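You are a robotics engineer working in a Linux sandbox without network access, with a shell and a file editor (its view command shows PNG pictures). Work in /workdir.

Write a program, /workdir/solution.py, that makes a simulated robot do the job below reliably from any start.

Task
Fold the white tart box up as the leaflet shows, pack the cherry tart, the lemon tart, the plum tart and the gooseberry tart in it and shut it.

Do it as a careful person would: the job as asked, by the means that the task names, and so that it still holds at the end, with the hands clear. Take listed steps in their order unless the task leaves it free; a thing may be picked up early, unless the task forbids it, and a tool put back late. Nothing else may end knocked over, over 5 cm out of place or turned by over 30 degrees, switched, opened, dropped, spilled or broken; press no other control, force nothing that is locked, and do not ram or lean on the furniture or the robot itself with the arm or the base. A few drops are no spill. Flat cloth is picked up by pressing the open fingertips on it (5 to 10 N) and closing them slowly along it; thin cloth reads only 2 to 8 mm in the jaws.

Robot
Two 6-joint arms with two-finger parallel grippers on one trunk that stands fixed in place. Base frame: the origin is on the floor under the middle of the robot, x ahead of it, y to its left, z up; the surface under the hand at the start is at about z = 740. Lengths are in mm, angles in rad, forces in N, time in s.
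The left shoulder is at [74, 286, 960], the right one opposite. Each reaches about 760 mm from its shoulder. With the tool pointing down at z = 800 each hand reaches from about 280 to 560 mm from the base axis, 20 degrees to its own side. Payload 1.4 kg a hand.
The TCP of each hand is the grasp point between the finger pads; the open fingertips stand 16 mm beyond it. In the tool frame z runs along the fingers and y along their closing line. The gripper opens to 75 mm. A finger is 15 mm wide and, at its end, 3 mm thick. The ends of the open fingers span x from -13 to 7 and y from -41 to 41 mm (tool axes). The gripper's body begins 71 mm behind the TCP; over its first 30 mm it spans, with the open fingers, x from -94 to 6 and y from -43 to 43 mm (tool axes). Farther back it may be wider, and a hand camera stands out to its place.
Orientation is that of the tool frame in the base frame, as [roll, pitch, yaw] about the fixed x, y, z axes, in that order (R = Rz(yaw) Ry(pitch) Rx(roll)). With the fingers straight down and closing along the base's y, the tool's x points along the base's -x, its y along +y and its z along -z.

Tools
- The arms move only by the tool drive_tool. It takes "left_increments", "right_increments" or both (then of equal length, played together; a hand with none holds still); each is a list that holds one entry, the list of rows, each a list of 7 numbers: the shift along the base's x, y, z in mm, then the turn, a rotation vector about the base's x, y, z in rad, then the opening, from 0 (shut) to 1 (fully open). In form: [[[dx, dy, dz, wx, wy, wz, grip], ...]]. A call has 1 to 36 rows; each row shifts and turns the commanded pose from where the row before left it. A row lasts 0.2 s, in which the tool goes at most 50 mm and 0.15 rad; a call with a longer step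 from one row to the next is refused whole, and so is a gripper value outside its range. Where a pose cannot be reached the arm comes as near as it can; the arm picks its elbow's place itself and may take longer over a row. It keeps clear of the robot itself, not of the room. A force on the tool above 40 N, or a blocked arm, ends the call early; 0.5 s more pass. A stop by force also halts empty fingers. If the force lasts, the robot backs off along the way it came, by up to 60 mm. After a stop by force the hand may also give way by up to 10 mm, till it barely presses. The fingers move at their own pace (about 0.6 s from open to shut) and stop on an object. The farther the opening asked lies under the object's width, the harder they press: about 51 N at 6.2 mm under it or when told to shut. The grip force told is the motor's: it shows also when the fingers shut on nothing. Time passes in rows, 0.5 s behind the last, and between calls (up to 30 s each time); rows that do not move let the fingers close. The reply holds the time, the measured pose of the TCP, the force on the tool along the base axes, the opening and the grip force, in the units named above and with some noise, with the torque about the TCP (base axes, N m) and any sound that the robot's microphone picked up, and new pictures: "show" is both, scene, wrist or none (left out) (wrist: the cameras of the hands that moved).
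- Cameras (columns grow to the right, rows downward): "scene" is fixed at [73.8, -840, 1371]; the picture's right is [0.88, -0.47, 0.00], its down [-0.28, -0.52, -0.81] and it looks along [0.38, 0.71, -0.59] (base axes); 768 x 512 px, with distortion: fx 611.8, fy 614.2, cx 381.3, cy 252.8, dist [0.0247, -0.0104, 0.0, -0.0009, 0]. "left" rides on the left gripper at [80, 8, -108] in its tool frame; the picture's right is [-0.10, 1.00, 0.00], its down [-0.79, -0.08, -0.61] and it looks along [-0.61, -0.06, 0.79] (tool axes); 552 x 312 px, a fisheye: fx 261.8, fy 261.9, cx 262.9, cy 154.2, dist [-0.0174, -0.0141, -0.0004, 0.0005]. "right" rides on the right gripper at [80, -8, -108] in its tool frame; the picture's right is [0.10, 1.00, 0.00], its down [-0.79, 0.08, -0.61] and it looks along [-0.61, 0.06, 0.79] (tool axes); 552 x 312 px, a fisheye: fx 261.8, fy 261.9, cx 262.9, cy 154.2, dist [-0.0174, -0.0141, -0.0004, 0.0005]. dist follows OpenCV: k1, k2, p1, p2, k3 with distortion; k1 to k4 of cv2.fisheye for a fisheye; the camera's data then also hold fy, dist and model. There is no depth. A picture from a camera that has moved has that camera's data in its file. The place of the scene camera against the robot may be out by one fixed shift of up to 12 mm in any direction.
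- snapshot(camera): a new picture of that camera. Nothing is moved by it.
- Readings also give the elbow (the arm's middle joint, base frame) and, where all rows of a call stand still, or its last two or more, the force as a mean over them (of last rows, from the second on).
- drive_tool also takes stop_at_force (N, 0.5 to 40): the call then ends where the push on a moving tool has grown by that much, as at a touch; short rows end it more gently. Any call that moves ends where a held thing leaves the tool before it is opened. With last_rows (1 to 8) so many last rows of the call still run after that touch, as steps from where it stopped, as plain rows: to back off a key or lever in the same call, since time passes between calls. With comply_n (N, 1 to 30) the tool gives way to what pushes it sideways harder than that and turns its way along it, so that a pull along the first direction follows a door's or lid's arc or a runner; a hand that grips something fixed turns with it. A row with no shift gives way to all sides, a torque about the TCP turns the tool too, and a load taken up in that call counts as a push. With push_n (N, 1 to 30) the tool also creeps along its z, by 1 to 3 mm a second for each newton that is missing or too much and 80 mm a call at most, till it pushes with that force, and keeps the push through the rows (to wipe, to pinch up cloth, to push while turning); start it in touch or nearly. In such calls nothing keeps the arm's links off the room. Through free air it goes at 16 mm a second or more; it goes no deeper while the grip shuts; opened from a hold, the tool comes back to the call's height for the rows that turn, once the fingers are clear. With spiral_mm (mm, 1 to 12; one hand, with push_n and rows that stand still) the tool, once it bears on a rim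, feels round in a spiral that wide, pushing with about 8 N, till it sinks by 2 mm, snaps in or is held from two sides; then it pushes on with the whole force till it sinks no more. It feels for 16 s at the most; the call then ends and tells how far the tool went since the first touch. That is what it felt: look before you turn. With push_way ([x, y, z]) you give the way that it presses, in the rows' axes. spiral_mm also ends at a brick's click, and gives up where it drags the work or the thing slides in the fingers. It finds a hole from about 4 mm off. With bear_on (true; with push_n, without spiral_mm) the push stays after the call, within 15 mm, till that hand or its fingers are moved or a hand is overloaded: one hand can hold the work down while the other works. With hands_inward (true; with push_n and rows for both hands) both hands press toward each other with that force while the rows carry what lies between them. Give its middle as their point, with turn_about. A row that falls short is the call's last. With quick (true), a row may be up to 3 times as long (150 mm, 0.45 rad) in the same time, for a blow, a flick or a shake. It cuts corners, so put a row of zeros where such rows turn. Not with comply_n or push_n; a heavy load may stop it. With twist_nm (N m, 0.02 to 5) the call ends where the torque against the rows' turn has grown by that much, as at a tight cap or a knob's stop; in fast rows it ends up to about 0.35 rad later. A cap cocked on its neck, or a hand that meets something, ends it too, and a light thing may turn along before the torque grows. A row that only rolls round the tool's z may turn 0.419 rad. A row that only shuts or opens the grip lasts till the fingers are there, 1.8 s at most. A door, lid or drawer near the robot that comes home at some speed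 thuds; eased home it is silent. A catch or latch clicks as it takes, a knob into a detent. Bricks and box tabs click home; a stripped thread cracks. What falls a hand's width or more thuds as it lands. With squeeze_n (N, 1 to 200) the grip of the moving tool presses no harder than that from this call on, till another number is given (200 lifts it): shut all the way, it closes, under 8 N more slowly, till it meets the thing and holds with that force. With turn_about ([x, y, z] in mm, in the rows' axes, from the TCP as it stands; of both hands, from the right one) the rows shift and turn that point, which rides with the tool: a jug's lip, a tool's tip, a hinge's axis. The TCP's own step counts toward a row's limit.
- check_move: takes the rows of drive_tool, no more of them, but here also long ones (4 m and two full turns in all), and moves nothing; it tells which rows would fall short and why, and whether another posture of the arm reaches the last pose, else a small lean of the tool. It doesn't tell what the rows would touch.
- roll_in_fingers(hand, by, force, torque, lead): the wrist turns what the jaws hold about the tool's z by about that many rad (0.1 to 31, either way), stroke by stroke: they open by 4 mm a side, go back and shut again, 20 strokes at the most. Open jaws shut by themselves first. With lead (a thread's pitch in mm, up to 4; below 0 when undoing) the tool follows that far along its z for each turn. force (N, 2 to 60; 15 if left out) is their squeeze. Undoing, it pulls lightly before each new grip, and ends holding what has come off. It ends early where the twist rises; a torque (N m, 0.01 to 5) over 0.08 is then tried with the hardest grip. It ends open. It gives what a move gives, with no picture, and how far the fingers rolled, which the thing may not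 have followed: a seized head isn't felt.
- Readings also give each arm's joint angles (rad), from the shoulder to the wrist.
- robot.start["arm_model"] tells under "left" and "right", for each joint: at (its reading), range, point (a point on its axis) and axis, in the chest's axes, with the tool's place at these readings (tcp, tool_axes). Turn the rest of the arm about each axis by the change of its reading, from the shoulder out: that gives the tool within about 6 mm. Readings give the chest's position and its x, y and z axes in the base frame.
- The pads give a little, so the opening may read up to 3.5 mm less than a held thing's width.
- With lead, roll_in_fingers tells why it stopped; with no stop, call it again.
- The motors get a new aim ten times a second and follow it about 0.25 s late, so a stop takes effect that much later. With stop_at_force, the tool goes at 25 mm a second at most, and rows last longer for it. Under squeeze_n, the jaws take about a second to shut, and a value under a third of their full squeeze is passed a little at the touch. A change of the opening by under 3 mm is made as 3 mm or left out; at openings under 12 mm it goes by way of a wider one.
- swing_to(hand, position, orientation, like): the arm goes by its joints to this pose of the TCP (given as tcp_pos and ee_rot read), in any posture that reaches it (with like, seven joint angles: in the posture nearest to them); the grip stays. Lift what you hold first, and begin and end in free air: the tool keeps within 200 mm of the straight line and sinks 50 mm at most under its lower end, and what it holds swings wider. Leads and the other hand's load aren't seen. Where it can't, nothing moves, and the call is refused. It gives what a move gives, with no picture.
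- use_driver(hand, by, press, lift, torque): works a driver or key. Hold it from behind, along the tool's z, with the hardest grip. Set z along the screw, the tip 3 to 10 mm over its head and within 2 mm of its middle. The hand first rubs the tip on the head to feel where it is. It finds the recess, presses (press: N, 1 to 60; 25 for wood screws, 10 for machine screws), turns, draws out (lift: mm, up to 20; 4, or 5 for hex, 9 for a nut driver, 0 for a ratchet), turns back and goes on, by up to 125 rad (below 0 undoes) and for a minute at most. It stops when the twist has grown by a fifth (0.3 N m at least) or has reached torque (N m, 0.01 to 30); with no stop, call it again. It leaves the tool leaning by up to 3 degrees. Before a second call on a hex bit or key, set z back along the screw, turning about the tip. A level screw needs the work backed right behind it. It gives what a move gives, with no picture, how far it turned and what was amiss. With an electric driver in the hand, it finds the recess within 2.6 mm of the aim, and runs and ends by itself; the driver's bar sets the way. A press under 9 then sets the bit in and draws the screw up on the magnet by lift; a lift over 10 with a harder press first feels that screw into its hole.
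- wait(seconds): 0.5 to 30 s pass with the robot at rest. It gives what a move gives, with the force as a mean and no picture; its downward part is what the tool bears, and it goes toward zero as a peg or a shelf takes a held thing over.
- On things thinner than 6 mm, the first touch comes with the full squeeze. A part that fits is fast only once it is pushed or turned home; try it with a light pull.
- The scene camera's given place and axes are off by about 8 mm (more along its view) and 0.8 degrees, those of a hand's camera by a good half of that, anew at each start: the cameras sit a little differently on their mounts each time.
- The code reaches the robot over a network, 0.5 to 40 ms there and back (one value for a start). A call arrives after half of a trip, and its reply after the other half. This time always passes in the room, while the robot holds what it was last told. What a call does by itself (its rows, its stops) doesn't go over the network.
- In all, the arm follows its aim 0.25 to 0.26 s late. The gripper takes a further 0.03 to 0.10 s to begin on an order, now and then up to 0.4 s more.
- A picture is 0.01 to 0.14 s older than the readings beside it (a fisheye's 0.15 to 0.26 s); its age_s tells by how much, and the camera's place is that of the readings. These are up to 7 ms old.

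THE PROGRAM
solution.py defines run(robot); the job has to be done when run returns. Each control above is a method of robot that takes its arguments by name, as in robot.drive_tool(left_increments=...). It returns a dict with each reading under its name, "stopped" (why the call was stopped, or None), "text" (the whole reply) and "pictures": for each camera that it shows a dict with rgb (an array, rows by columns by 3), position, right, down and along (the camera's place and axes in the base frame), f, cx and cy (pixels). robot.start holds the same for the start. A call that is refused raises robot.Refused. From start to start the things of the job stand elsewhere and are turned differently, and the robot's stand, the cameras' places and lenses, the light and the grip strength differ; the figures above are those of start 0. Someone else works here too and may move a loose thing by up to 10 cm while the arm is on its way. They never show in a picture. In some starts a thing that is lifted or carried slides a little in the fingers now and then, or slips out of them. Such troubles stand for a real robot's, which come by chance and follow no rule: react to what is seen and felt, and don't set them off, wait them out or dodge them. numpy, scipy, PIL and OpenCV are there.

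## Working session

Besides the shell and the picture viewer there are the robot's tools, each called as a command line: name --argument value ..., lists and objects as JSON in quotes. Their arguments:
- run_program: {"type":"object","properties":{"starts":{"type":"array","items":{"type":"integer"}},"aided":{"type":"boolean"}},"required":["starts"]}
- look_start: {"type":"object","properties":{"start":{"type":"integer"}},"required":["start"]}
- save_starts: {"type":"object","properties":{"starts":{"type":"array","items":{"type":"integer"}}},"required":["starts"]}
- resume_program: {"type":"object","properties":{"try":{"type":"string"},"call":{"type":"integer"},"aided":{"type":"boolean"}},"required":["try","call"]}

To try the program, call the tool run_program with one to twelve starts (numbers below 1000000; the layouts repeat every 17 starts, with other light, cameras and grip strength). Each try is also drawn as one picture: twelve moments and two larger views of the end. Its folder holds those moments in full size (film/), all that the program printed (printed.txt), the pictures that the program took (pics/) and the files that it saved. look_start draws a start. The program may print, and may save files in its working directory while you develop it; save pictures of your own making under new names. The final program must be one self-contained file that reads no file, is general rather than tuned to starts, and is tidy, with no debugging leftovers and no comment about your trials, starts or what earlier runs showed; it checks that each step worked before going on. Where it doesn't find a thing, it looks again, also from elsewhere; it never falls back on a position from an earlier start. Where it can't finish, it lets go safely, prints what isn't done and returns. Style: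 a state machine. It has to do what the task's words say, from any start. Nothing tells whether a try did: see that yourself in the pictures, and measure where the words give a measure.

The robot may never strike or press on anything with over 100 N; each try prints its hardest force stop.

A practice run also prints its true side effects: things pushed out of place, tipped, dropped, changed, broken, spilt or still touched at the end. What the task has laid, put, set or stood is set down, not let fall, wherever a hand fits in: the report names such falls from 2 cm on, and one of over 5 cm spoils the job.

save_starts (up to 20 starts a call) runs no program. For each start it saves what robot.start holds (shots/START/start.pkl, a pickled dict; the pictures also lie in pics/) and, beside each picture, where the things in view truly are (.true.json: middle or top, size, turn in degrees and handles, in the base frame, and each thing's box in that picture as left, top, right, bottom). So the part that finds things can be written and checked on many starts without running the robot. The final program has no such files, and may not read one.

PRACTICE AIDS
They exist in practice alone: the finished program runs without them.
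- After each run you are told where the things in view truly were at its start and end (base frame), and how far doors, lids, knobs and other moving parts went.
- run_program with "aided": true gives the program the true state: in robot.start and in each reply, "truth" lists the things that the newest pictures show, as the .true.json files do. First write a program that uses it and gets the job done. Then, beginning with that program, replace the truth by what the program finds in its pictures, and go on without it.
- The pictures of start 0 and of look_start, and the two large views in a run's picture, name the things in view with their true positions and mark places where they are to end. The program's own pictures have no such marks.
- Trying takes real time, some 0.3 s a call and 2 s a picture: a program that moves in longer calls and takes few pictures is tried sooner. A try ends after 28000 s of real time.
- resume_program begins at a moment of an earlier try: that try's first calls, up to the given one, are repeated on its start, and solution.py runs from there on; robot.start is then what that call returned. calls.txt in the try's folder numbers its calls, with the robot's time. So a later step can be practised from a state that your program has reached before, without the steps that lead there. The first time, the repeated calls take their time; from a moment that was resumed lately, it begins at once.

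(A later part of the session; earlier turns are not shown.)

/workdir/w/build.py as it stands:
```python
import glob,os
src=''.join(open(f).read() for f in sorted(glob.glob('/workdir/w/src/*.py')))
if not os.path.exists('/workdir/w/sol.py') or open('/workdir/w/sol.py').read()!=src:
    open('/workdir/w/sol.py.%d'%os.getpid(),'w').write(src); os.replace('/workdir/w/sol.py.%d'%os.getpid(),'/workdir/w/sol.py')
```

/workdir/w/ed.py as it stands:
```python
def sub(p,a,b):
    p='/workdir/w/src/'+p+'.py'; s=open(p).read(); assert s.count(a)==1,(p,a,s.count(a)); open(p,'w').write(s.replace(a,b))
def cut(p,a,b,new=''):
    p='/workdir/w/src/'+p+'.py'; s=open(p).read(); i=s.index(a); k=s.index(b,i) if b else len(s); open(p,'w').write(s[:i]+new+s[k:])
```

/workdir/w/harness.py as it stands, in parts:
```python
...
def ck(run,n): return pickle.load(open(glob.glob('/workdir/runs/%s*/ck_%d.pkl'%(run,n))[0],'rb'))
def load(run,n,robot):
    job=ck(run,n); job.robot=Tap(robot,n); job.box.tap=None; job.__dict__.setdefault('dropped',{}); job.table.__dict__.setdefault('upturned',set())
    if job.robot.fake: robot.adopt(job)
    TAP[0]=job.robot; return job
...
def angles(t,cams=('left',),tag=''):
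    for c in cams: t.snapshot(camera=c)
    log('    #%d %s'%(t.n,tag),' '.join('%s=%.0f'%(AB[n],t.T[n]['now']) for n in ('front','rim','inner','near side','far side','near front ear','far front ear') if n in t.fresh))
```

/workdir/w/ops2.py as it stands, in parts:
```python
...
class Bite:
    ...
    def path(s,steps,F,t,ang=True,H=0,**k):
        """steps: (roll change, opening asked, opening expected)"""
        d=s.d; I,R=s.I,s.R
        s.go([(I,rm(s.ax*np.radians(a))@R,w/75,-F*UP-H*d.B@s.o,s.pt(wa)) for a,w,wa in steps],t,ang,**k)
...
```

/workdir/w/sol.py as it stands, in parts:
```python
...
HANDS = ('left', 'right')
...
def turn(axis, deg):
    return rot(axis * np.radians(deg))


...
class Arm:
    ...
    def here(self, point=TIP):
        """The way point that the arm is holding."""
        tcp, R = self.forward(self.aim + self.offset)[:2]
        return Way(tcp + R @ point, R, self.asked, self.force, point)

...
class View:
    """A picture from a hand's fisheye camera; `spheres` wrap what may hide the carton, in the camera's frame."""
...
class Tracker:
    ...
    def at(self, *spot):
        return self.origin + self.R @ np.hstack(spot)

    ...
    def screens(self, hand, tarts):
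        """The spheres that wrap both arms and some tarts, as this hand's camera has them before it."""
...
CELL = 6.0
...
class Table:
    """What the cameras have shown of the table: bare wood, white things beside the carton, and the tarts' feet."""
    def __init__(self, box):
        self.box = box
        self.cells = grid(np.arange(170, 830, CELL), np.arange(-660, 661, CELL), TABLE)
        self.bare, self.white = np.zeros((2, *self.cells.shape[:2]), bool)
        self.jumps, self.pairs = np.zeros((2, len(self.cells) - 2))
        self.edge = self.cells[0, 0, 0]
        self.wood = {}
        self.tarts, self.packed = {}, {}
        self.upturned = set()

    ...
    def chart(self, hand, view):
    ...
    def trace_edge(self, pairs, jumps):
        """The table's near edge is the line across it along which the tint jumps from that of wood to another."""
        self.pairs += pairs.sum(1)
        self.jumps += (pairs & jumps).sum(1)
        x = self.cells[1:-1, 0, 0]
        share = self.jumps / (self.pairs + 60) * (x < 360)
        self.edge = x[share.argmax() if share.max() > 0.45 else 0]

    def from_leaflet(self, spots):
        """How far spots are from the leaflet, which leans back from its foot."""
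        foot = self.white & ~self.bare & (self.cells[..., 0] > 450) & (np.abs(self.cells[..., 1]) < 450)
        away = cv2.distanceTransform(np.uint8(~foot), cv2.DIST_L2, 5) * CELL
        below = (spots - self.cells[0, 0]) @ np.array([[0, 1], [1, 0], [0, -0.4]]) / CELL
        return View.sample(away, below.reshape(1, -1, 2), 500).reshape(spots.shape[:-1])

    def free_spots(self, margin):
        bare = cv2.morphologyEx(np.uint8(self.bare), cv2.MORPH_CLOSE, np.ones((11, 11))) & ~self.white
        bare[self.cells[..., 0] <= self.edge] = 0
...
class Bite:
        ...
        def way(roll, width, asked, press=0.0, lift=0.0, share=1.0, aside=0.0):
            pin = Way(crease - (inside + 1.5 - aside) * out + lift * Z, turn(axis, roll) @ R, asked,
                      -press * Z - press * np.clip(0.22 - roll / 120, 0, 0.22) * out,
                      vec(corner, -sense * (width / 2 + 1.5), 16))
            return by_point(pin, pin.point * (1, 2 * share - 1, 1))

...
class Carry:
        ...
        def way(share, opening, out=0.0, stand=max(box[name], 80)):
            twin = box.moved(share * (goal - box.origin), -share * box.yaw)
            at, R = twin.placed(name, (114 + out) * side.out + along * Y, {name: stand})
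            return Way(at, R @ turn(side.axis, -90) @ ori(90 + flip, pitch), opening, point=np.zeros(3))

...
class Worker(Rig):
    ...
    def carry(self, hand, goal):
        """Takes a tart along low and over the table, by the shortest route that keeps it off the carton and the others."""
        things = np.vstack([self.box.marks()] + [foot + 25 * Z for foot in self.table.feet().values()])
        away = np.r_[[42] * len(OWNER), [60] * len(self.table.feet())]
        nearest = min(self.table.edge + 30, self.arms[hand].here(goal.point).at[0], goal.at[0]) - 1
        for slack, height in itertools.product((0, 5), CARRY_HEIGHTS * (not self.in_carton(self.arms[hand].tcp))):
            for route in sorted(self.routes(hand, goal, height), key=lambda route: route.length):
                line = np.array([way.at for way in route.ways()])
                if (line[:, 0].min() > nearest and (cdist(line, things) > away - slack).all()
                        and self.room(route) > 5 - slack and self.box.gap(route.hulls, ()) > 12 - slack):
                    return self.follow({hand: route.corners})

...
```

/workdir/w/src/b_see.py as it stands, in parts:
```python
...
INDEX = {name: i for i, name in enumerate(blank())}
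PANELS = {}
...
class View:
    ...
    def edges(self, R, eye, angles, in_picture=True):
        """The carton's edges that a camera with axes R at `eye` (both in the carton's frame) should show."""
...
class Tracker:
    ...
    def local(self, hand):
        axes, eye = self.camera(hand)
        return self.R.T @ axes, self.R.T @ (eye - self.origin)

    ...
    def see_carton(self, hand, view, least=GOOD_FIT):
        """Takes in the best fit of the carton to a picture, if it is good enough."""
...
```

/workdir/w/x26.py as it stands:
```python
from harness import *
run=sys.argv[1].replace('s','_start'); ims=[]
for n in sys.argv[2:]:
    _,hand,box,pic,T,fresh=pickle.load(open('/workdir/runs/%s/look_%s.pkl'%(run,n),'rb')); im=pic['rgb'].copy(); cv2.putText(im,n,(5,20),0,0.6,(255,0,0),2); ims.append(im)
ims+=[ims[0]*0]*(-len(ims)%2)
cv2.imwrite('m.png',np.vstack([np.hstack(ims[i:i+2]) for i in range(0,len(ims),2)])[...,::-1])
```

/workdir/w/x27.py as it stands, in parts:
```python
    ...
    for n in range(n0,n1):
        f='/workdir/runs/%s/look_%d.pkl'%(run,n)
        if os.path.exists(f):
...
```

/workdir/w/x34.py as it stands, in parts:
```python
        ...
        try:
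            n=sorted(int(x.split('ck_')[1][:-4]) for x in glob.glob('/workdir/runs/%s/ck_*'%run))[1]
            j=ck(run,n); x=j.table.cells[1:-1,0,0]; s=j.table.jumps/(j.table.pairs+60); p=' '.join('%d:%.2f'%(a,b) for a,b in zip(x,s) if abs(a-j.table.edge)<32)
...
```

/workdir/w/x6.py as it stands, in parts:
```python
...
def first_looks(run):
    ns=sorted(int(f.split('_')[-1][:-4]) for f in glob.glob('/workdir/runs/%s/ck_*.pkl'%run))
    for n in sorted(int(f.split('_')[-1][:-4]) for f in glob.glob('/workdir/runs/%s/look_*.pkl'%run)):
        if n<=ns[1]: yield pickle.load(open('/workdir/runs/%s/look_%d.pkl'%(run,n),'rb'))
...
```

```bash
cd /workdir/w; export OMP_NUM_THREADS=1 OPENBLAS_NUM_THREADS=1; cat > x35.py <<'E'
from harness import *
import sol
rows=[];store={}
for run in sys.argv[1:]:
    run=run.replace('s','_start')
    n1=sorted(int(x.split('ck_')[1][:-4]) for x in glob.glob('/workdir/runs/%s/ck_*'%run))[1]
    ns=[n for n in sorted(int(x.split('look_')[1][:-4]) for x in glob.glob('/workdir/runs/%s/look_*'%run)) if 28<n<n1]
    j=ck(run,n1); tb=Table(j.box); P=np.zeros((2,len(tb.cells)-2,tb.cells.shape[1])); H={h:P.copy() for h in HANDS}
    for n in ns:
        _,hand,box,pic,T,fresh=pickle.load(open('/workdir/runs/%s/look_%d.pkl'%(run,n),'rb'))
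        tb.box=box; v=View(pic,box.screens(hand,[]))
        def te(p,q): H[hand][0]+=p; H[hand][1]+=p&q
        tb.trace_edge=te; tb.chart(hand,v)
    store[run]=H
    im=np.dstack([H['left'][1]/(H['left'][0]+.5),H['right'][1]/(H['right'][0]+.5),0.3*((H['left'][0]+H['right'][0])>0)])[:40]
    im=cv2.resize(np.uint8(im*255),None,fx=4,fy=4,interpolation=0); cv2.putText(im,run,(5,150),0,0.5,(255,255,255),1)
    for y in (-250,0): cv2.line(im,(int((y+660)/6*4),0),(int((y+660)/6*4),10),(255,255,255))
    cv2.line(im,(0,int((314-176)/6*4)),(30,int((314-176)/6*4)),(255,255,255))
    rows.append(im)
cv2.imwrite('m.png',np.vstack(rows)[...,::-1]); pickle.dump(store,open('x35.pkl','wb'))
E
python x35.py 111s129 111s112 098s10 111s130 103s106 103s114
```

```text
(no output)
```

View /workdir/w/m.png

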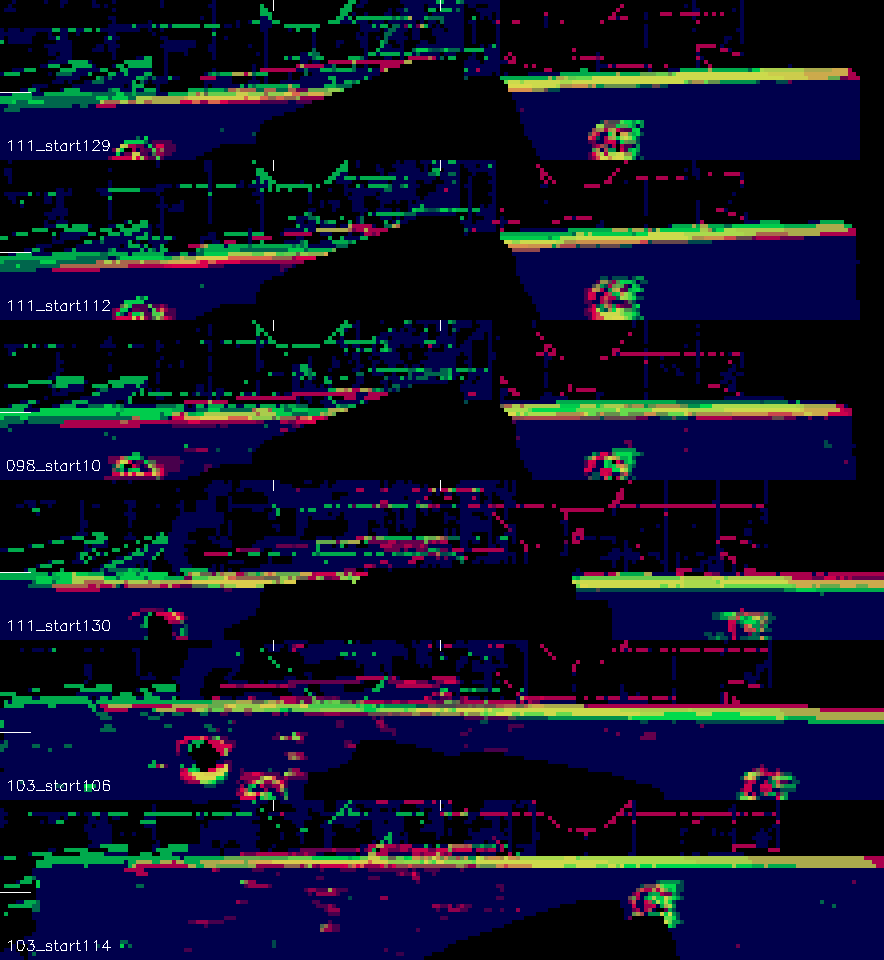

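```bash
cd /workdir/w; export OMP_NUM_THREADS=1 OPENBLAS_NUM_THREADS=1; grep -n "edge" src/*.py | grep -i "table.edge\|self.edge" ; grep -n "edge" dry2.py harness.py | head; cat ed.py; cat src/c_move.py
```

```text
src/b_see.py:250:            edges = self.edges(R, eye, angles)
src/b_table.py:32:        self.edge = self.cells[0, 0, 0]
src/b_table.py:73:        self.edge = x[share.argmax() if share.max() > 0.45 else 0]
src/b_table.py:84:        bare[self.cells[..., 0] <= self.edge] = 0
src/e_job.py:51:            least = min(least, room, way.at[0] - self.table.edge - 3 if pins else room)
src/e_job.py:130:        nearest = min(self.table.edge + 30, self.arms[hand].here(goal.point).at[0], goal.at[0]) - 1
src/f_steps.py:37:        nearest = np.clip(self.table.edge + 88, 369, 416)
dry2.py:37:    j.table.edge=float(os.environ.get('EDGE',{10:312,11:320}.get(j.robot.robot.k,176))); j.table.bare[:]=(c[...,0]>min(b['centre'][0]-150,220))&(np.abs(c[...,1])<600)
harness.py:115:    if j.stage==1 and not j.tries['raise a side']: log('    goal',j.goal,'edge',j.table.edge,'in way',j.in_the_way(j.goal))
def sub(p,a,b):
    p='/workdir/w/src/'+p+'.py'; s=open(p).read(); assert s.count(a)==1,(p,a,s.count(a)); open(p,'w').write(s.replace(a,b))
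def cut(p,a,b,new=''):
    p='/workdir/w/src/'+p+'.py'; s=open(p).read(); i=s.index(a); k=s.index(b,i) if b else len(s); open(p,'w').write(s[:i]+new+s[k:])


# ---------------------------------------------------------------- moving

def between(a, b, step, twist):
    """How many rows it takes from one way point to the next."""
    return max(1, int(np.ceil(max(
        np.linalg.norm(b.at - a.at) / step, np.linalg.norm(rotvec(b.R @ a.R.T)) / twist,
        np.linalg.norm(b.force - a.force) / 2.5))))


def blend(a, b, share):
    return Way(a.at + (b.at - a.at) * share, rot(rotvec(b.R @ a.R.T) * share) @ a.R, b.opening,
               a.force + (b.force - a.force) * share, b.point)


def by_point(way, point):
    """The same way point, told by another spot of the tool."""
    return way._replace(at=way.at + way.R @ (point - way.point), point=point)


class Rig:
    """The robot's two arms and cameras."""

    def __init__(self, robot):
        self.robot = robot
        self.arms = {h: Arm(h, robot.start) for h in HANDS}
        self.box = Tracker(self.arms, robot.start)
        self.table = Table(self.box)
        self.clicks = 0
        self.slipped = False

    def take(self, reply):
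        for arm in self.arms.values():
            arm.read(reply)
        self.clicks += str(reply.get('heard')).count('click')
        return reply

    def drive(self, ways, **options):
        """Drives one row to each way point; tells whether all were played."""
        rows = {h: [] for h in ways}
        for i in range(max(len(w) for w in ways.values())):
            steps = {h: self.arms[h].row(w[min(i, len(w) - 1)]) for h, w in ways.items()}
            parts = 1 + int(max(max(np.linalg.norm(s[:3]) / 49, np.linalg.norm(s[3:6]) / 0.148) for s in steps.values()))
            for h, step in steps.items():
                rows[h] += [np.r_[step[:6] / parts, step[6]].tolist()] * parts
        for first in range(0, len(rows[h]), 36):
            calls = {h + '_increments': [rows[h][first:first + 36]] for h in ways}
            reply = self.take(self.robot.drive_tool(**calls, show='none', **options))
            if reply['stopped'] or 'out of reach' in reply['text']:
                self.halt(ways, reply['stopped'])
                return False
        return True

    def halt(self, moving, reason):
        """A stop leaves both hands slack, so one that was pressing takes that up again."""
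        pressing = {h: [arm.here()] for h, arm in self.arms.items() if reason and h not in moving and arm.force.any()}
        for h in HANDS if reason else moving:
            self.arms[h].let_go()
        if pressing:
            self.follow(pressing)
        self.slipped = 'left the tool' in str(reason)

    def follow(self, paths, step=30.0, twist=0.11, **options):
        """Takes the hands along straight lines through their way points, in step with each other."""
        rows = {h: [] for h in paths}
        now = {h: self.arms[h].here() for h in paths}
        for i in range(max(len(p) for p in paths.values())):
            goals = {h: p[min(i, len(p) - 1)] for h, p in paths.items()}
            now = {h: by_point(now[h], goals[h].point) for h in paths}
            count = max(between(now[h], goals[h], step, twist) for h in paths)
            for h in paths:
                rows[h] += [blend(now[h], goals[h], (k + 1) / count) for k in range(count)]
            now = goals
        return self.drive(rows, **options)

    def insist(self, paths, **options):
        """Follows way points, and does so again if it was only the card slipping in the jaws that stopped it."""
        for _ in range(3):
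            if self.follow(paths, **options):
                return True
            if not self.slipped:
                break
        return False

    def push_along(self, hand, ways, most, **options):
        """Follows way points against a load, pushing harder, up to `most`, wherever the tool falls short."""
        extra = np.zeros(3)
        for way in ways:
            for _ in range(3):
                force = way.force + extra
                force *= min(1, most / (np.linalg.norm(force) + 1e-6))
                if not self.insist({hand: [way._replace(force=force)]}, step=8, **options):
                    return False
                miss, wanting = self.arms[hand].shortfall(way)
                extra = force - way.force + 0.7 * wanting * min(1, 5 / np.linalg.norm(wanting))
                if np.linalg.norm(miss) < 5:
                    break
        return True

    def swing(self, goals):
        """Takes the hands to their goals by even turns of the joints."""
        ends = {h: (self.arms[h].aim + self.arms[h].offset, self.arms[h].solve(g)[0]) for h, g in goals.items()}
        pace = vec(0.06, 0.06, 0.07, 0.09, 0.11, 0.11)
        count = 1 + int(max(np.linalg.norm((b - a) / pace) for a, b in ends.values()))
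        return self.drive({h: [Way(*self.arms[h].forward(q)[:2], goals[h].opening, point=np.zeros(3))
                               for q in np.linspace(a, b, count + 1)[1:]] for h, (a, b) in ends.items()})

    def view(self, hand):
        view = View(self.robot.snapshot(camera=hand)['pictures'][hand], self.box.screens(hand, self.table.in_slots().values()))
        self.box.forget_play(hand)
        self.box.see_fingers(hand, view)
        return view

    def settle(self, goals):
        """Brings hands that are in free air right to their way points."""
        self.follow({h: [goal] for h, goal in goals.items()})
        for _ in range(3):
            if max([self.arms[h].correct() for h in goals]) < 1.0:
                break
            self.drive({h: [goal] for h, goal in goals.items()})
```

```bash
cd /workdir/w; export OMP_NUM_THREADS=1 OPENBLAS_NUM_THREADS=1; cat > /tmp/e.py <<'E'
import sys; sys.path.insert(0,'/workdir/w')
from ed import *
sub('b_table',"""        self.jumps, self.pairs = np.zeros((2, len(self.cells) - 2))
        self.edge = self.cells[0, 0, 0]
""","""        self.jumps, self.pairs = np.zeros((2, *self.bare[2:].shape))
        self.edge, self.slant = self.cells[0, 0, 0], 0.0
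""")
cut('b_table',"        self.pairs += pairs.sum(1)","    def from_leaflet","""        self.pairs += pairs
        self.jumps += pairs & jumps
        (x, y, _), lines = np.moveaxis(self.cells[1:-1], -1, 0), [(0.45, self.cells[0, 0, 0], 0.0)]
        for slant in np.linspace(-0.06, 0.06, 13):
            strips = np.int32((x - slant * y) / CELL * 2).ravel()
            jumped, seen = (np.convolve(np.bincount(strips, count.ravel()), (1, 2, 2, 2, 1), 'same')[:120] / 8
                            for count in (self.jumps, self.pairs))
            share = jumped / (seen + 30)
            lines.append((share.max(), (share.argmax() + 0.5) * CELL / 2, slant))
        _, self.edge, self.slant = max(lines)

    def from_edge(self, spots):
        return spots[..., 0] - self.slant * spots[..., 1] - self.edge

""")
sub('b_table',"bare[self.cells[..., 0] <= self.edge] = 0","bare[self.from_edge(self.cells) <= 0] = 0")
sub('e_job',"way.at[0] - self.table.edge - 3 if pins","self.table.from_edge(way.at) - 9 if pins")
sub('e_job',"        nearest = min(self.table.edge + 30, self.arms[hand].here(goal.point).at[0], goal.at[0]) - 1\n","")
sub('e_job',"""                if (line[:, 0].min() > nearest and (cdist(line, things) > away - slack).all()
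""","""                inland = self.table.from_edge(line)
                if (inland.min() > min(30, inland[0], inland[-1]) - 1 and (cdist(line, things) > away - slack).all()
""")
sub('f_steps',"self.table.edge + 88","self.table.edge + 92")
E
python /tmp/e.py; sed -i "s/'edge',j.table.edge,/'edge',j.table.edge,'%.2f'%j.table.slant,/; s/job.table.__dict__.setdefault('upturned',set())/job.table.__dict__.setdefault('upturned',set()); job.table.__dict__.setdefault('slant',0)/" harness.py
cat > x36.py <<'E'
from harness import *
for run in sys.argv[1:]:
    run=run.replace('s','_start')
    n1=sorted(int(x.split('ck_')[1][:-4]) for x in glob.glob('/workdir/runs/%s/ck_*'%run))[1]
    ns=[n for n in sorted(int(x.split('look_')[1][:-4]) for x in glob.glob('/workdir/runs/%s/look_*'%run)) if 28<n<n1]
    j=ck(run,n1); tb=Table(j.box)
    for n in ns:
        _,hand,box,pic,T,fresh=pickle.load(open('/workdir/runs/%s/look_%d.pkl'%(run,n),'rb'))
        tb.box=box; v=View(pic,box.screens(hand,[])); tb.chart(hand,v)
    b=T['box']; y=b['yaw']%360-180; c=np.array(b['centre'][:2])-turn(Z,y)[:2,1]*1.8; d=box.origin[:2]-c; dy=np.radians(box.yaw-y)
    x=tb.edge; tr=x-d[0]+dy*(0-box.origin[1])
    print(run,int(run.split('start')[1])%17,'old',j.table.edge,'new',tb.edge,'%.2f'%tb.slant,'exp slant %.3f'%-dy,'-> true %.0f'%tr)
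E
python x36.py 111s129 111s112 098s10 093s27 093s44 103s112 111s130 111s113 098s28 098s45 103s106 103s114 111s105 111s108 111s111 111s115 111s116 111s117 111s118 111s119 103s109 103s107 103s104 103s110 103s103
```

```text
111_start129 10 old 290.0 new 304.5 -0.04 exp slant -0.039 -> true 320
111_start112 10 old 284.0 new 301.5 -0.05 exp slant -0.046 -> true 320
098_start10 10 old 308.0 new 310.5 0.00 exp slant -0.012 -> true 320
093_start27 10 old 320.0 new 316.5 0.00 exp slant -0.000 -> true 321
093_start44 10 old 296.0 new 307.5 -0.03 exp slant -0.030 -> true 321
103_start112 10 old 296.0 new 304.5 -0.03 exp slant -0.032 -> true 319
111_start130 11 old 326.0 new 328.5 0.00 exp slant 0.003 -> true 321
111_start113 11 old 326.0 new 322.5 0.00 exp slant -0.009 -> true 316
098_start28 11 old 326.0 new 322.5 0.00 exp slant 0.001 -> true 316
098_start45 11 old 320.0 new 322.5 0.00 exp slant 0.001 -> true 318
103_start106 4 old 278.0 new 277.5 0.01 exp slant 0.017 -> true 271
103_start114 12 old 266.0 new 262.5 0.00 exp slant -0.006 -> true 267
111_start105 3 old 212.0 new 220.5 -0.02 exp slant -0.010 -> true 222
111_start108 6 old 176.0 new 172.5 0.00 exp slant -0.011 -> true 170
111_start111 9 old 176.0 new 181.5 -0.03 exp slant -0.042 -> true 169
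111_start115 13 old 176.0 new 172.5 0.02 exp slant 0.029 -> true 173
111_start116 14 old 218.0 new 214.5 0.02 exp slant 0.031 -> true 222
111_start117 15 old 182.0 new 172.5 0.02 exp slant 0.014 -> true 173
111_start118 16 old 176.0 new 172.5 0.02 exp slant 0.026 -> true 175
111_start119 0 old 176.0 new 170.0 0.00 exp slant -0.037 -> true 176
103_start109 7 old 272.0 new 268.5 0.00 exp slant 0.007 -> true 267
103_start107 5 old 248.0 new 265.5 -0.03 exp slant -0.036 -> true 269
103_start104 2 old 218.0 new 220.5 0.00 exp slant -0.002 -> true 221
103_start110 8 old 176.0 new 170.0 0.00 exp slant -0.032 -> true 172
103_start103 1 old 212.0 new 214.5 -0.02 exp slant -0.021 -> true 220
```

```bash
cd /workdir/w; export OMP_NUM_THREADS=1 OPENBLAS_NUM_THREADS=1; sed -n '/fold in the near back ear/,$p' /workdir/runs/111_start116/log.txt | cut -c1-200; python x26.py 111s116 297 311 317 325
```

```text
#259 t562 fold in the near back ear
    room 22 (left,170,0,5,-15,12) near back ear(right,1,26,78,0)
    #266 l q0.78 (381 11 y2) d(-3 -7 -0.9) FS=82/83
    #275 r q0.75 (381 11 y2) d(-4 -6 -0.9)
    #286 r q0.83 (381 11 y2) d(-5 -7 -0.8) NBE=91/93
#286 t628 fold in the near front ear
    room 31 (right,-230,35,5,0,12) near front ear(left,-1,26,78,0)
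    #293 r q0.86 (381 11 y2) d(-4 -6 -0.7)
    #303 l q0.75 (381 11 y2) d(-4 -7 -0.8)
    #311 l q0.73 (381 11 y2) d(-4 -5 -0.7) NFE=91/3!
#311 t691 fold in the near front ear
    room 31 (right,-230,35,5,0,12) near front ear(left,-1,26,78,0)
    #316 r q0.80 (381 11 y2) d(-4 -5 -0.8)
    #325 l q0.76 (381 11 y2) d(-4 -6 -0.7) NFE=91/3!
    UPSET in grip_card < lead < fold_ear < advance
#335 t728 fold in the near front ear
    room 31 (right,-230,35,5,0,12) near front ear(left,-1,26,78,0)
    #340 r q0.85 (381 11 y2) d(-3 -8 -0.9) in=?/3 NFE=?/95
    #350 l q0.77 (381 11 y2) d(-3 -7 -0.9) NFE=91/91
    #361 l q0.71 (380 10 y2) d(-4 -5 -0.6) NFE=91/3!
#361 t794 fold in the near front ear
    room 31 (right,-230,35,5,0,12) near front ear(left,-1,26,78,0)
    #366 r q0.81 (380 10 y2) d(-4 -5 -0.6)
    #375 l q0.76 (380 10 y2) d(-4 -6 -0.6) NFE=91/3!
    UPSET in grip_card < lead < fold_ear < advance
#385 t830 fold in the near front ear
    room 31 (right,-230,35,5,0,12) near front ear(left,-1,26,78,0)
    #390 r q0.84 (380 10 y2) d(-3 -7 -0.7) NFE=?/96
    #400 l q0.78 (380 10 y2) d(-3 -7 -0.6) NFE=91/92
    #411 l q0.71 (380 10 y2) d(-5 -5 -0.5) NS=77/77 NFE=91/4!
#411 t896 fold in the near front ear
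    room 31 (right,-230,35,5,0,12) near front ear(left,-1,26,78,0)
    #416 r q0.80 (380 10 y2) d(-4 -5 -0.5) ri=?/-3
    #425 l q0.73 (380 10 y2) d(-3 -6 -0.5) ri=-0/-3 NFE=91/3!
    UPSET in grip_card < lead < fold_ear < advance
#435 t932 fold in the near front ear
END #447 t954 (380 10 y2) d(-3 -6 -0.5) ri=-0/-3 in=0/4 NS=77/77 NFE=91/3! NBE=91/91 FS=82/83 FFE=90/90 FBE=91/91Traceback (most recent call last):
  File "/workdir/w/x26.py", line 4, in <module>
    _,hand,box,pic,T,fresh=pickle.load(open('/workdir/runs/%s/look_%s.pkl'%(run,n),'rb')); im=pic['rgb'].copy(); cv2.putText(im,n,(5,20),0,0.6,(255,0,0),2); ims.append(im)
                                       ~~~~^^^^^^^^^^^^^^^^^^^^^^^^^^^^^^^^^^^^^^^^^^^^^
FileNotFoundError: [Errno 2] No such file or directory: '/workdir/runs/111_start116/look_297.pkl'
```

```bash
cd /workdir/w; sed -n '/^class Tracker/,$p' src/b_see.py
```

```text
class Tracker:
    """A Kalman filter over the arms' errors, the carton's pose and its fold angles.

    An arm's errors are its joints' offsets, their play, and the turn and shift of its camera on the mount.
    What a step left open waits for the next picture: `ranges` of single folds, and `guesses` at several together.
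    """

    def __init__(self, arms, start):
        self.arms = arms
        self.origin, self.R = vec(420, 50, TABLE), np.eye(3)
        self.angles = np.zeros(len(PANELS))
        self.P = np.diag(np.r_[ARM_DOUBT, ARM_DOUBT, [1e-4] * 3, [0.3] * 3, [0.3] * len(PANELS)] ** 2)
        self.fit, self.ranges, self.guesses = 0.0, {}, []
        self.last_q = {h: arms[h].q for h in HANDS}
        self.fingers_seen = dict.fromkeys(HANDS, 0)
        self.mount = {}
        for h in HANDS:
            arm, p = arms[h], start['pictures'][h]
            axes = Rotation.from_matrix(np.array([p['right'], p['down'], p['along']]).T).as_matrix()
            self.mount[h] = arm.axes.T @ axes, arm.axes.T @ (p['position'] - arm.tcp)

    def __getitem__(self, name):
        return self.angles[INDEX[name]]

    @property
    def yaw(self):
        return np.degrees(np.arctan2(self.R[1, 0], self.R[0, 0]))

    def at(self, *spot):
        return self.origin + self.R @ np.hstack(spot)

    def placed(self, name, spot, folds=()):
        """Where a spot of the flat blank lies, and how its panel is turned, with some folds set to other angles."""
        angles = self.angles.copy()
        for fold, angle in dict(folds).items():
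            angles[INDEX[fold]] = angle
        R, t = (f[INDEX[name]] for f in panel_frames(angles))
        return self.at(R @ spot + t), self.R @ R

    def outlines(self):
        return [self.origin + (p.outline @ R.T + t) @ self.R.T
                for p, R, t in zip(PANELS.values(), *panel_frames(self.angles))]

    def marks(self):
        R, t = panel_frames(self.angles)
        return self.origin + (np.einsum('nij,nj->ni', R[OWNER], SPOT) + t[OWNER]) @ self.R.T

    def moved(self, shift, twist):
        """The carton as it would lie after a shift and a twist."""
        twin = copy.copy(self)
        twin.origin, twin.R = self.origin + shift, turn(Z, twist) @ self.R
        return twin

    def gap(self, spheres, skipped):
        """The least distance from a hand's hull to the panels that stand up."""
        least = np.inf
        local = (spheres - self.origin) @ self.R
        for p, R, t in zip(PANELS.values(), *panel_frames(self.angles)):
            if p.name not in skipped and (p.outline @ R[2] + t[2]).max() > 10:
                c = (local - t) @ R
                away = np.linalg.norm(c - c.clip(p.outline.min(0), p.outline.max(0)), axis=-1)
                least = min(least, (away - HULL_RADIUS + 10 * (HULL[:, 5] != 0)).min())
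        return least

    def expect(self, name, angle, doubt, between=None):
        i = ANGLES + INDEX[name]
        self.angles[INDEX[name]] = angle
        self.P[i] = self.P[:, i] = 0
        self.P[i, i] = doubt ** 2
        if between:
            self.ranges[name] = between

    def loosen(self, shift=0.0, yaw=0.0, folds=0.0):
        self.P[BOX:, BOX:] += np.diag(np.r_[0, 0, np.radians(yaw), shift, shift, 0, [folds] * len(PANELS)] ** 2)

    def camera_in_tool(self, hand):
        (axes, eye), errors = self.mount[hand], self.arms[hand].errors
        return rot(errors[12:15]) @ axes, eye + errors[15:]

    def camera(self, hand):
        """The camera's axes and place in the base frame."""
        arm = self.arms[hand]
        tcp, R = arm.forward(arm.true_joints())[:2]
        axes, eye = self.camera_in_tool(hand)
        return R @ axes, tcp + R @ eye

    def local(self, hand):
        axes, eye = self.camera(hand)
        return self.R.T @ axes, self.R.T @ (eye - self.origin)

    def screens(self, hand, tarts):
        """The spheres that wrap both arms and some tarts, as this hand's camera has them before it."""
        axes, eye = self.camera(hand)
        spheres = [np.c_[a.hull(a.true_joints(), a.opening), HULL_RADIUS] for a in self.arms.values()]
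        spheres += [np.r_[a.forward(a.true_joints())[0] - 8 * Z, 33] for a in self.arms.values() if a.holding]
        spheres = np.vstack(spheres + [np.r_[foot + 8 * Z, 32] for foot in tarts])
        spheres[:, :3] = (spheres[:, :3] - eye) @ axes
        return spheres[np.linalg.norm(spheres[:, :3], axis=1) > spheres[:, 3] + 45]

    def correct(self, change):
        for k, h in enumerate(HANDS):
            self.arms[h].errors += change[18 * k:18 * k + 18]
        self.R = rot(change[BOX:BOX + 3]) @ self.R
        self.origin = self.origin + change[BOX + 3:ANGLES]
        self.angles = self.angles + change[ANGLES:]

    def forget_play(self, hand):
        """The play in the joints is drawn anew, the more so the farther the arm has gone."""
        arm, k = self.arms[hand], 18 * HANDS.index(hand)
        play = slice(k + 6, k + 12)
        keep = 0.97 * np.exp(-np.linalg.norm(arm.q - self.last_q[hand]) / 0.8)
        self.last_q[hand] = arm.q
        arm.errors[6:12] *= keep
        self.P[play] *= keep
        self.P[:, play] *= keep
        self.P[play, play] += (1 - keep ** 2) * np.diag(ARM_DOUBT[6:12] ** 2)

    def see_fingers(self, hand, view):
        """Ties the camera to the fingertips, where both show clearly."""
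        if self.fingers_seen[hand] >= 3 or self.arms[hand].opening < OPEN - 1:
            return
        axes, eye = self.camera_in_tool(hand)
        show = lambda d: view.project((FINGER_ENDS - eye - d[3:]) @ rot(d[:3]) @ axes).ravel()
        expected = show(np.zeros(6))
        ends = [view.finger_end(p) for p in expected.reshape(2, 2)]
        if any(e is None for e in ends):
            return
        H, k = np.zeros((4, len(self.P))), 18 * HANDS.index(hand)
        H[:, k + 12:k + 18] = np.array([show(d) - expected for d in np.eye(6) / 1000]).T * 1000
        miss, S = np.ravel(ends) - expected, H @ self.P @ H.T + np.eye(4) * 0.7 ** 2
        if miss @ np.linalg.solve(S, miss) < 16:
            gain = self.P @ H.T @ np.linalg.inv(S)
            self.correct(gain @ miss)
            self.P -= gain @ S @ gain.T
            self.fingers_seen[hand] += 1

    def sensitivity(self, hand):
        """How the camera's pose in the carton's frame, and the fold angles, follow from the state."""
        arm, k = self.arms[hand], 18 * HANDS.index(hand)
        _, R, points, axes = arm.forward(arm.true_joints())
        eye = self.camera(hand)[1]
        H = np.zeros((6 + len(PANELS), len(self.P)))
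        H[:6, k:k + 6] = H[:6, k + 6:k + 12] = np.r_[axes.T, np.cross(axes, eye - points).T]
        H[:3, k + 12:k + 15] = H[3:6, k + 15:k + 18] = R
        H[:6, BOX:ANGLES] = -np.eye(6)
        H[3:6, BOX:BOX + 3] = -np.cross(np.eye(3), eye - self.origin).T
        H[:3], H[3:6] = self.R.T @ H[:3], self.R.T @ H[3:6]
        H[6:, ANGLES:] = np.eye(len(PANELS))
        return H

    def scan(self, hand, view):
        """Tries each doubtful fold through its range of angles, and keeps the one that the picture bears out."""
        H = self.sensitivity(hand)
        R, eye = self.local(hand)
        y = view.fit(R, eye, self.angles, H @ self.P @ H.T, unsure=[INDEX[name] for name in self.ranges])[0]
        R, eye = rot(y[:3]) @ R, eye + y[3:6]
        for name, (low, high) in self.ranges.items():
            i, angles, scores = INDEX[name], self.angles + y[6:], {}
            for angles[i] in np.arange(low, high + 1, 3.0):
                edges = view.edges(R, eye, angles)
                offset, clarity = view.evidence(edges, 6)
                match = (clarity * np.exp(-0.5 * (offset / 2.5) ** 2)).max(1)
                scores[angles[i]] = np.where(edges.look == OUTLINE, match - 0.5, (match - 0.3) / 2).sum()
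            self.expect(name, max(scores, key=scores.get), 3)

    def trial(self, hand, view, guess):
        """Fits the carton to a picture.

        Gives the share of its edges that match, a merit that also counts how many do, and the new state and covariance.
        """
        for name, (angle, doubt) in guess.items():
            self.expect(name, angle, doubt)
        if self.ranges:
            self.scan(hand, view)
        H = self.sensitivity(hand)
        S = H @ self.P @ H.T
        y, info, edges, matched = view.fit(*self.local(hand), self.angles, S)
        faint = (edges.look != OUTLINE) | (view.sample(view.card, edges.pixel + 4 * edges.normal) > 0.5)
        worth = edges.worth * np.select([KIND[edges.mark] == SLOT, edges.look == GROOVE, faint], [1.5, 0.15, 0.5], 1)
        ways = [worth * (np.abs(ALONG[edges.mark, k]) > 0.6) for k in (0, 1)]
        gain = self.P @ H.T @ np.linalg.inv(S)
        P = self.P - gain @ (S - np.linalg.inv(np.linalg.inv(S) + info)) @ gain.T
        share = min((w @ matched + 1.2) / (w.sum() + 3) for w in ways)
        return share, share + worth @ (matched - 0.45) / 150, self.angles.copy(), gain @ y, (P + P.T) / 2

    def see_carton(self, hand, view, least=GOOD_FIT):
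        """Takes in the best fit of the carton to a picture, if it is good enough."""
        before, trials = (self.angles, self.P), []
        for guess in self.guesses or [{}]:
            self.angles, self.P = (a.copy() for a in before)
            trials.append(self.trial(hand, view, guess))
        share, _, self.angles, change, self.P = max(trials, key=lambda trial: trial[1])
        if share < least:
            self.angles, self.P = before
            return False
        self.correct(change)
        self.fit, self.ranges, self.guesses = share, {}, []
        return True

    def search(self, views, reach, twist, step=10.0):
        """Moves the carton to where, within this reach and twist, its outline best parts light from dark."""
        shifts = np.arange(-reach, reach + 1, step)
        shifts = np.array([vec(u, v, 0) for u in shifts for v in shifts])
        twists = np.arange(-twist, twist + 1, 4.0)
        score = np.zeros((len(twists), len(shifts)))
        for hand, view in views.items():
            R, eye = self.local(hand)
            edges = view.edges(R, eye, self.angles, in_picture=False)
            pick = np.flatnonzero(edges.look == OUTLINE)[::3]
            spots = np.r_[edges.place[pick] - 12 * edges.across[pick], edges.place[pick] + 12 * edges.across[pick]]
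            lightness = cv2.blur((2 * view.card - 1) * (1 - view.hidden), (5, 5))
            for row, angle in zip(score, twists):
                seen = view.sample(lightness, view.project(((spots @ turn(Z, angle).T - eye) @ R)[None]
                                                           + (shifts @ R)[:, None]))
                row += np.minimum(seen[:, :len(pick)], -seen[:, len(pick):]).sum(1)
        i, j = np.unravel_index(np.argmax(score), score.shape)
        self.origin, self.R = self.at(shifts[j]), self.R @ turn(Z, twists[i])
        self.loosen(shift=10, yaw=3)
```

```bash
cd /workdir/w; export OMP_NUM_THREADS=1 OPENBLAS_NUM_THREADS=1; cat > x37.py <<'E'
from harness import *
# overlay: true angles (green) and the estimate after the look (red)
run=sys.argv[1].replace('s','_start'); ims=[]
for n in sys.argv[2:]:
    _,hand,box,pic,T,fresh=pickle.load(open('/workdir/runs/%s/look_%s.pkl'%(run,n),'rb')); v=View(pic,box.screens(hand,[]))
    rg=dict(box.ranges); box.see_carton(hand,v); im=cv2.resize(pic['rgb'],None,fx=2,fy=2,interpolation=cv2.INTER_CUBIC)
    tru=box.angles.copy()
    for k in PANELS:
        if k in T and k!='floor': tru[INDEX[k]]=T[k]['now']
    for ang,col in ((tru,(0,200,0)),(box.angles,(255,0,0))):
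        e=v.edges(*box.local(hand),ang)
        for p in e.pixel: cv2.circle(im,tuple(np.int32(p*2+1)),2 if col[1] else 1,col,-1)
    cv2.putText(im,n+str(rg),(5,20),0,0.6,(255,0,0),2); ims.append(im)
cv2.imwrite('m.png',np.vstack(ims)[...,::-1])
E
python x37.py 111s116 311 325; sed -n '/    def finger_end/,/^class Tracker/p' src/b_see.py | sed -n '/def edges/,$p'; sed -n '/^FOLDS/,/^class View/p' src/b_see.py
```

```text
    def edges(self, R, eye, angles, in_picture=True):
        """The carton's edges that a camera with axes R at `eye` (both in the carton's frame) should show."""
        frames = panel_frames(angles)
        placed = lambda v: np.einsum('nij,nj->ni', frames[0][OWNER], v)
        dot = lambda a, b: (a * b).sum(1)
        along, outward, face = placed(ALONG), placed(OUTWARD), frames[0][OWNER][:, :, 2]
        place = placed(SPOT) + frames[1][OWNER]
        ray = unit(place - eye)
        across = unit(np.cross(along, ray))
        across *= np.sign(dot(across, outward))[:, None]
        inside = dot(ray, face) < 0
        inside &= (KIND != CREASE) | (dot(ray, frames[0][PARENT][:, :, 2]) < 0)
        corner = (KIND == CREASE) * np.tan(np.radians(angles[OWNER].clip(0, 100)) / 2)
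        lip = np.where(inside, CARD / 2, -CARD / 2)[:, None] * (Z - corner[:, None] * OUTWARD)
        place = place + placed(lip)
        far = np.linalg.norm(place - eye, axis=1)
        depth = first_hit(frames, eye, place - 0.6 * outward)[1]
        seen = (1 - depth) * far < 3 + CARD / np.maximum(np.abs(dot(ray, face)), 0.15)
        step = across * far[:, None] / self.focal[0]
        behind, depth = first_hit(frames, eye, place + 2 * step)
        free = (behind < 0) & (first_hit(frames, eye, place + 5 * step)[0] < 0)
        flat = (np.abs(angles[OWNER]) < 17) | (KIND == SLOT)
        raw = (KIND == CUT) & (-dot(ray, outward) * CARD * self.focal[0] / far > 1.2)
        over_table = place[:, 2] < -260 * ray[:, 2]
        look = np.select([free & over_table, free, raw, KIND == CUT, flat], [OUTLINE, OVERLAP, RAW, OVERLAP, GROOVE], BEND)
        seen &= free | (look != OVERLAP) | ((depth - 1) * far > 6) & (behind >= 0)
        seen &= (look != RAW) | ((depth - 1) * far > 5)
        seen &= np.abs(dot(ray, along)) < 0.95
        pixel = self.project((place - eye) @ R)
        tangent = self.project((place + along - eye) @ R) - pixel
        worth = np.minimum(np.linalg.norm(tangent, axis=1), 1) * np.where(np.abs(dot(ray, face)) < 0.12, 0.3, 1)
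        normal = unit(tangent)[:, ::-1] * (-1, 1)
        normal *= np.sign(dot(self.project((place + across - eye) @ R) - pixel, normal))[:, None]
        if in_picture:
            seen &= self.sample(self.hidden, pixel, 1) < 0.5
        return Edges(*(a[seen] for a in (np.arange(len(seen)), SPOT + lip, look, place, across, pixel, normal, worth)))

    def evidence(self, edges, reach):
        """Up to four offsets across each edge at which the picture shows such an edge, and how clearly."""
        line = edges.pixel[:, None] + np.arange(-reach - 4, reach + 5)[:, None] * edges.normal[:, None]
        aside = (edges.normal[:, ::-1] * (2, -2))[:, None]

        def profile(image, outside=0):
            values = sum(self.sample(image, line + j * aside, outside) for j in (-1, 0, 1)) / 3
            return lambda j: values[:, 4 + j:values.shape[1] - 4 + j]
        light, blue, card, hidden = profile(self.light), profile(self.blue), profile(self.card), profile(self.hidden, 1)
        level = np.maximum(light(-2), light(2)) + 1e-3
        drop = (light(-1) - light(1)) / level
        outline = ((blue(-1) - blue(1)) / (blue(-2) + 1e-3)).clip(0) * (card(-3) - card(3)).clip(0, 1) / 0.15
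        overlap = np.maximum(np.abs(drop) * np.maximum(card(-3), card(3)) / 0.06, outline)
        groove = (np.minimum(light(-4), light(4)) - light(0)).clip(0) / level * np.minimum(card(-4), card(4)) / 0.05
        raw = drop.clip(0) * card(-3) / 0.15
        sign = np.choose(edges.look[:, None], [outline, overlap, groove, np.maximum(overlap, groove), raw])
        sign *= hidden(0) < 0.1
        a, b, c = sign[:, :-2], sign[:, 1:-1], sign[:, 2:]
        peaks = np.where((b > a) & (b >= c), b, 0)
        best = np.argsort(-peaks, 1)[:, :4]
        a, b, c, peaks = (np.take_along_axis(x, best, 1) for x in (a, b, c, peaks))
        offset = best + 1 - reach + 0.5 * (a - c) / np.minimum(a - 2 * b + c, -1e-6)
        return offset.clip(-reach, reach), np.tanh(peaks) ** 2

    def fit(self, R0, eye0, angles0, spread, unsure=()):
        """Fits the camera's turn and shift and the fold angles, whose prior covariance is `spread`.

        Gives the change, the information that the picture holds, the edges and how well each was matched.
        """
        y, prior = np.zeros(len(spread)), np.linalg.inv(spread)
        for reach in (40, 20, 10, 6, 4):
            R, eye, angles = rot(y[:3]) @ R0, eye0 + y[3:6], angles0 + y[6:]
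            edges = self.edges(R, eye, angles)
            if len(edges.mark) < 10:
                return 0 * y, 0 * prior, edges, np.zeros(len(edges.mark))
            offset, clarity = self.evidence(edges, reach)
            clarity[MOVES[OWNER[edges.mark]][:, list(unsure)].any(1)] = 0
            slope = np.stack([((self.project((edges.place + d - eye) @ R) - edges.pixel) * edges.normal).sum(1)
                              for d in np.eye(3) / 10], 1) * 10
            J = np.c_[-np.cross(edges.place - eye, slope), -slope, MOVES[OWNER[edges.mark]]]
            J[:, 6] = 0
            for p, Rp, tp in zip(FOLDS, *(f[1:] for f in panel_frames(angles))):
                swing = np.cross(Rp @ p.axis, edges.place - Rp @ p.hinge - tp)
                J[:, 6 + p.index] *= np.radians((swing * slope).sum(1))
            step, doubt = np.zeros(len(y)), np.sqrt(np.einsum('ni,ij,nj->n', J, spread, J))
            for width in reach * vec(0.6, 0.45, 0.35, 0.25, 0.2):
                sigma = np.hypot(EDGE_NOISE[edges.look], np.minimum(width, doubt))
                miss = offset - (J @ step)[:, None]
                odds = clarity * np.exp(-0.5 * (miss / sigma[:, None]) ** 2)
                weight = odds.sum(1) / (odds.sum(1) + 0.08) / sigma ** 2 / 3
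                miss = (odds * miss).sum(1) / (odds.sum(1) + 1e-9)
                info = J.T @ (J * weight[:, None])
                step = step + np.linalg.solve(info + prior, J.T @ (weight * miss) - prior @ (y + step))
            y = y + step
        return y, info, edges, (clarity * (np.abs(offset - (J @ step)[:, None]) < 2)).max(1)


# ---------------------------------------------------------------- keeping track

ARM_DOUBT = np.r_[[0.04] * 6, [0.002] * 3, [0.004] * 3, [0.01] * 3, [4.5] * 3]
BOX, ANGLES = 36, 42
SURE_FIT, CLEAR_FIT, GOOD_FIT, FAIR_FIT = 0.68, 0.6, 0.5, 0.33


class Tracker:
FOLDS = list(PANELS.values())[1:]
MOVES = np.array([[i in p.chain for i in range(len(PANELS))] for p in PANELS.values()], float)
CUT, CREASE, SLOT = range(3)


def panel_frames(angles):
    """Turn and shift that take each panel from the flat blank to its place at these fold angles."""
    R, t = np.tile(np.eye(3), (len(PANELS), 1, 1)), np.tile(Z * CARD / 2, (len(PANELS), 1))
    for p in FOLDS:
        R[p.index] = R[p.parent] @ turn(p.axis, angles[p.index])
        t[p.index] = t[p.parent] + (R[p.parent] - R[p.index]) @ p.hinge
    return R, t


def edge_marks(step=7.0):
    """Spots along all cuts, creases and slots: panel, kind, place, direction and outward normal."""
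    marks = [(0, SLOT, s * u, 82, 0, *X, *Y) for s in (-1, 1) for u in range(33, 58, 6)]
    for p in PANELS.values():
        ends = np.roll(p.outline, -1, 0)
        sense = np.sign(np.cross(p.outline, ends)[:, 2].sum())
        for a, b in zip(p.outline, ends):
            n = round(np.linalg.norm(b - a) / step)
            for x in (a + (b - a) * (k + 0.5) / n for k in range(n)):
                if not any(c.parent == p.index and abs((x - c.hinge) @ c.out) < 0.1
                           and (x - c.outline[0]) @ (x - c.outline[-1]) < 0 for c in FOLDS):
                    creased = p.parent is not None and abs((x - p.hinge) @ p.out) < 0.1
                    marks.append((p.index, CREASE if creased else CUT, *x, *unit(b - a),
                                  *np.cross(unit(b - a), Z) * sense))
    marks = np.array(marks)
    return marks[:, 0].astype(int), marks[:, 1].astype(int), marks[:, 2:5], marks[:, 5:8], marks[:, 8:]


OWNER, KIND, SPOT, ALONG, OUTWARD = edge_marks()
PARENT = np.array([p.parent or 0 for p in PANELS.values()])[OWNER]


def first_hit(frames, eye, spots):
    """For rays from the eye through the spots: the panel met first (or -1), and how far on, the spot being at 1."""
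    depth, who = np.full(len(spots), np.inf), np.full(len(spots), -1)
    for p, R, t in zip(PANELS.values(), *frames):
        e, d = (eye - t) @ R, (spots - eye) @ R
        k = (np.sign(e[2]) * CARD / 2 - e[2]) / np.where(np.abs(d[:, 2]) < 1e-9, 1e-9, d[:, 2])
        hit = (k > 0) & (k < depth) & p.holds(e + k[:, None] * d)
        depth[hit], who[hit] = k[hit], p.index
    return who, depth


# ---------------------------------------------------------------- pictures

OUTLINE, OVERLAP, GROOVE, BEND, RAW = range(5)
EDGE_NOISE = vec(0.6, 1.2, 1.0, 1.5, 0.8)
FINGER_ENDS = np.array([vec(6, -40, 17), vec(6, 40, 17)])
Edges = namedtuple('Edges', 'mark spot look place across pixel normal worth')


class View:
```

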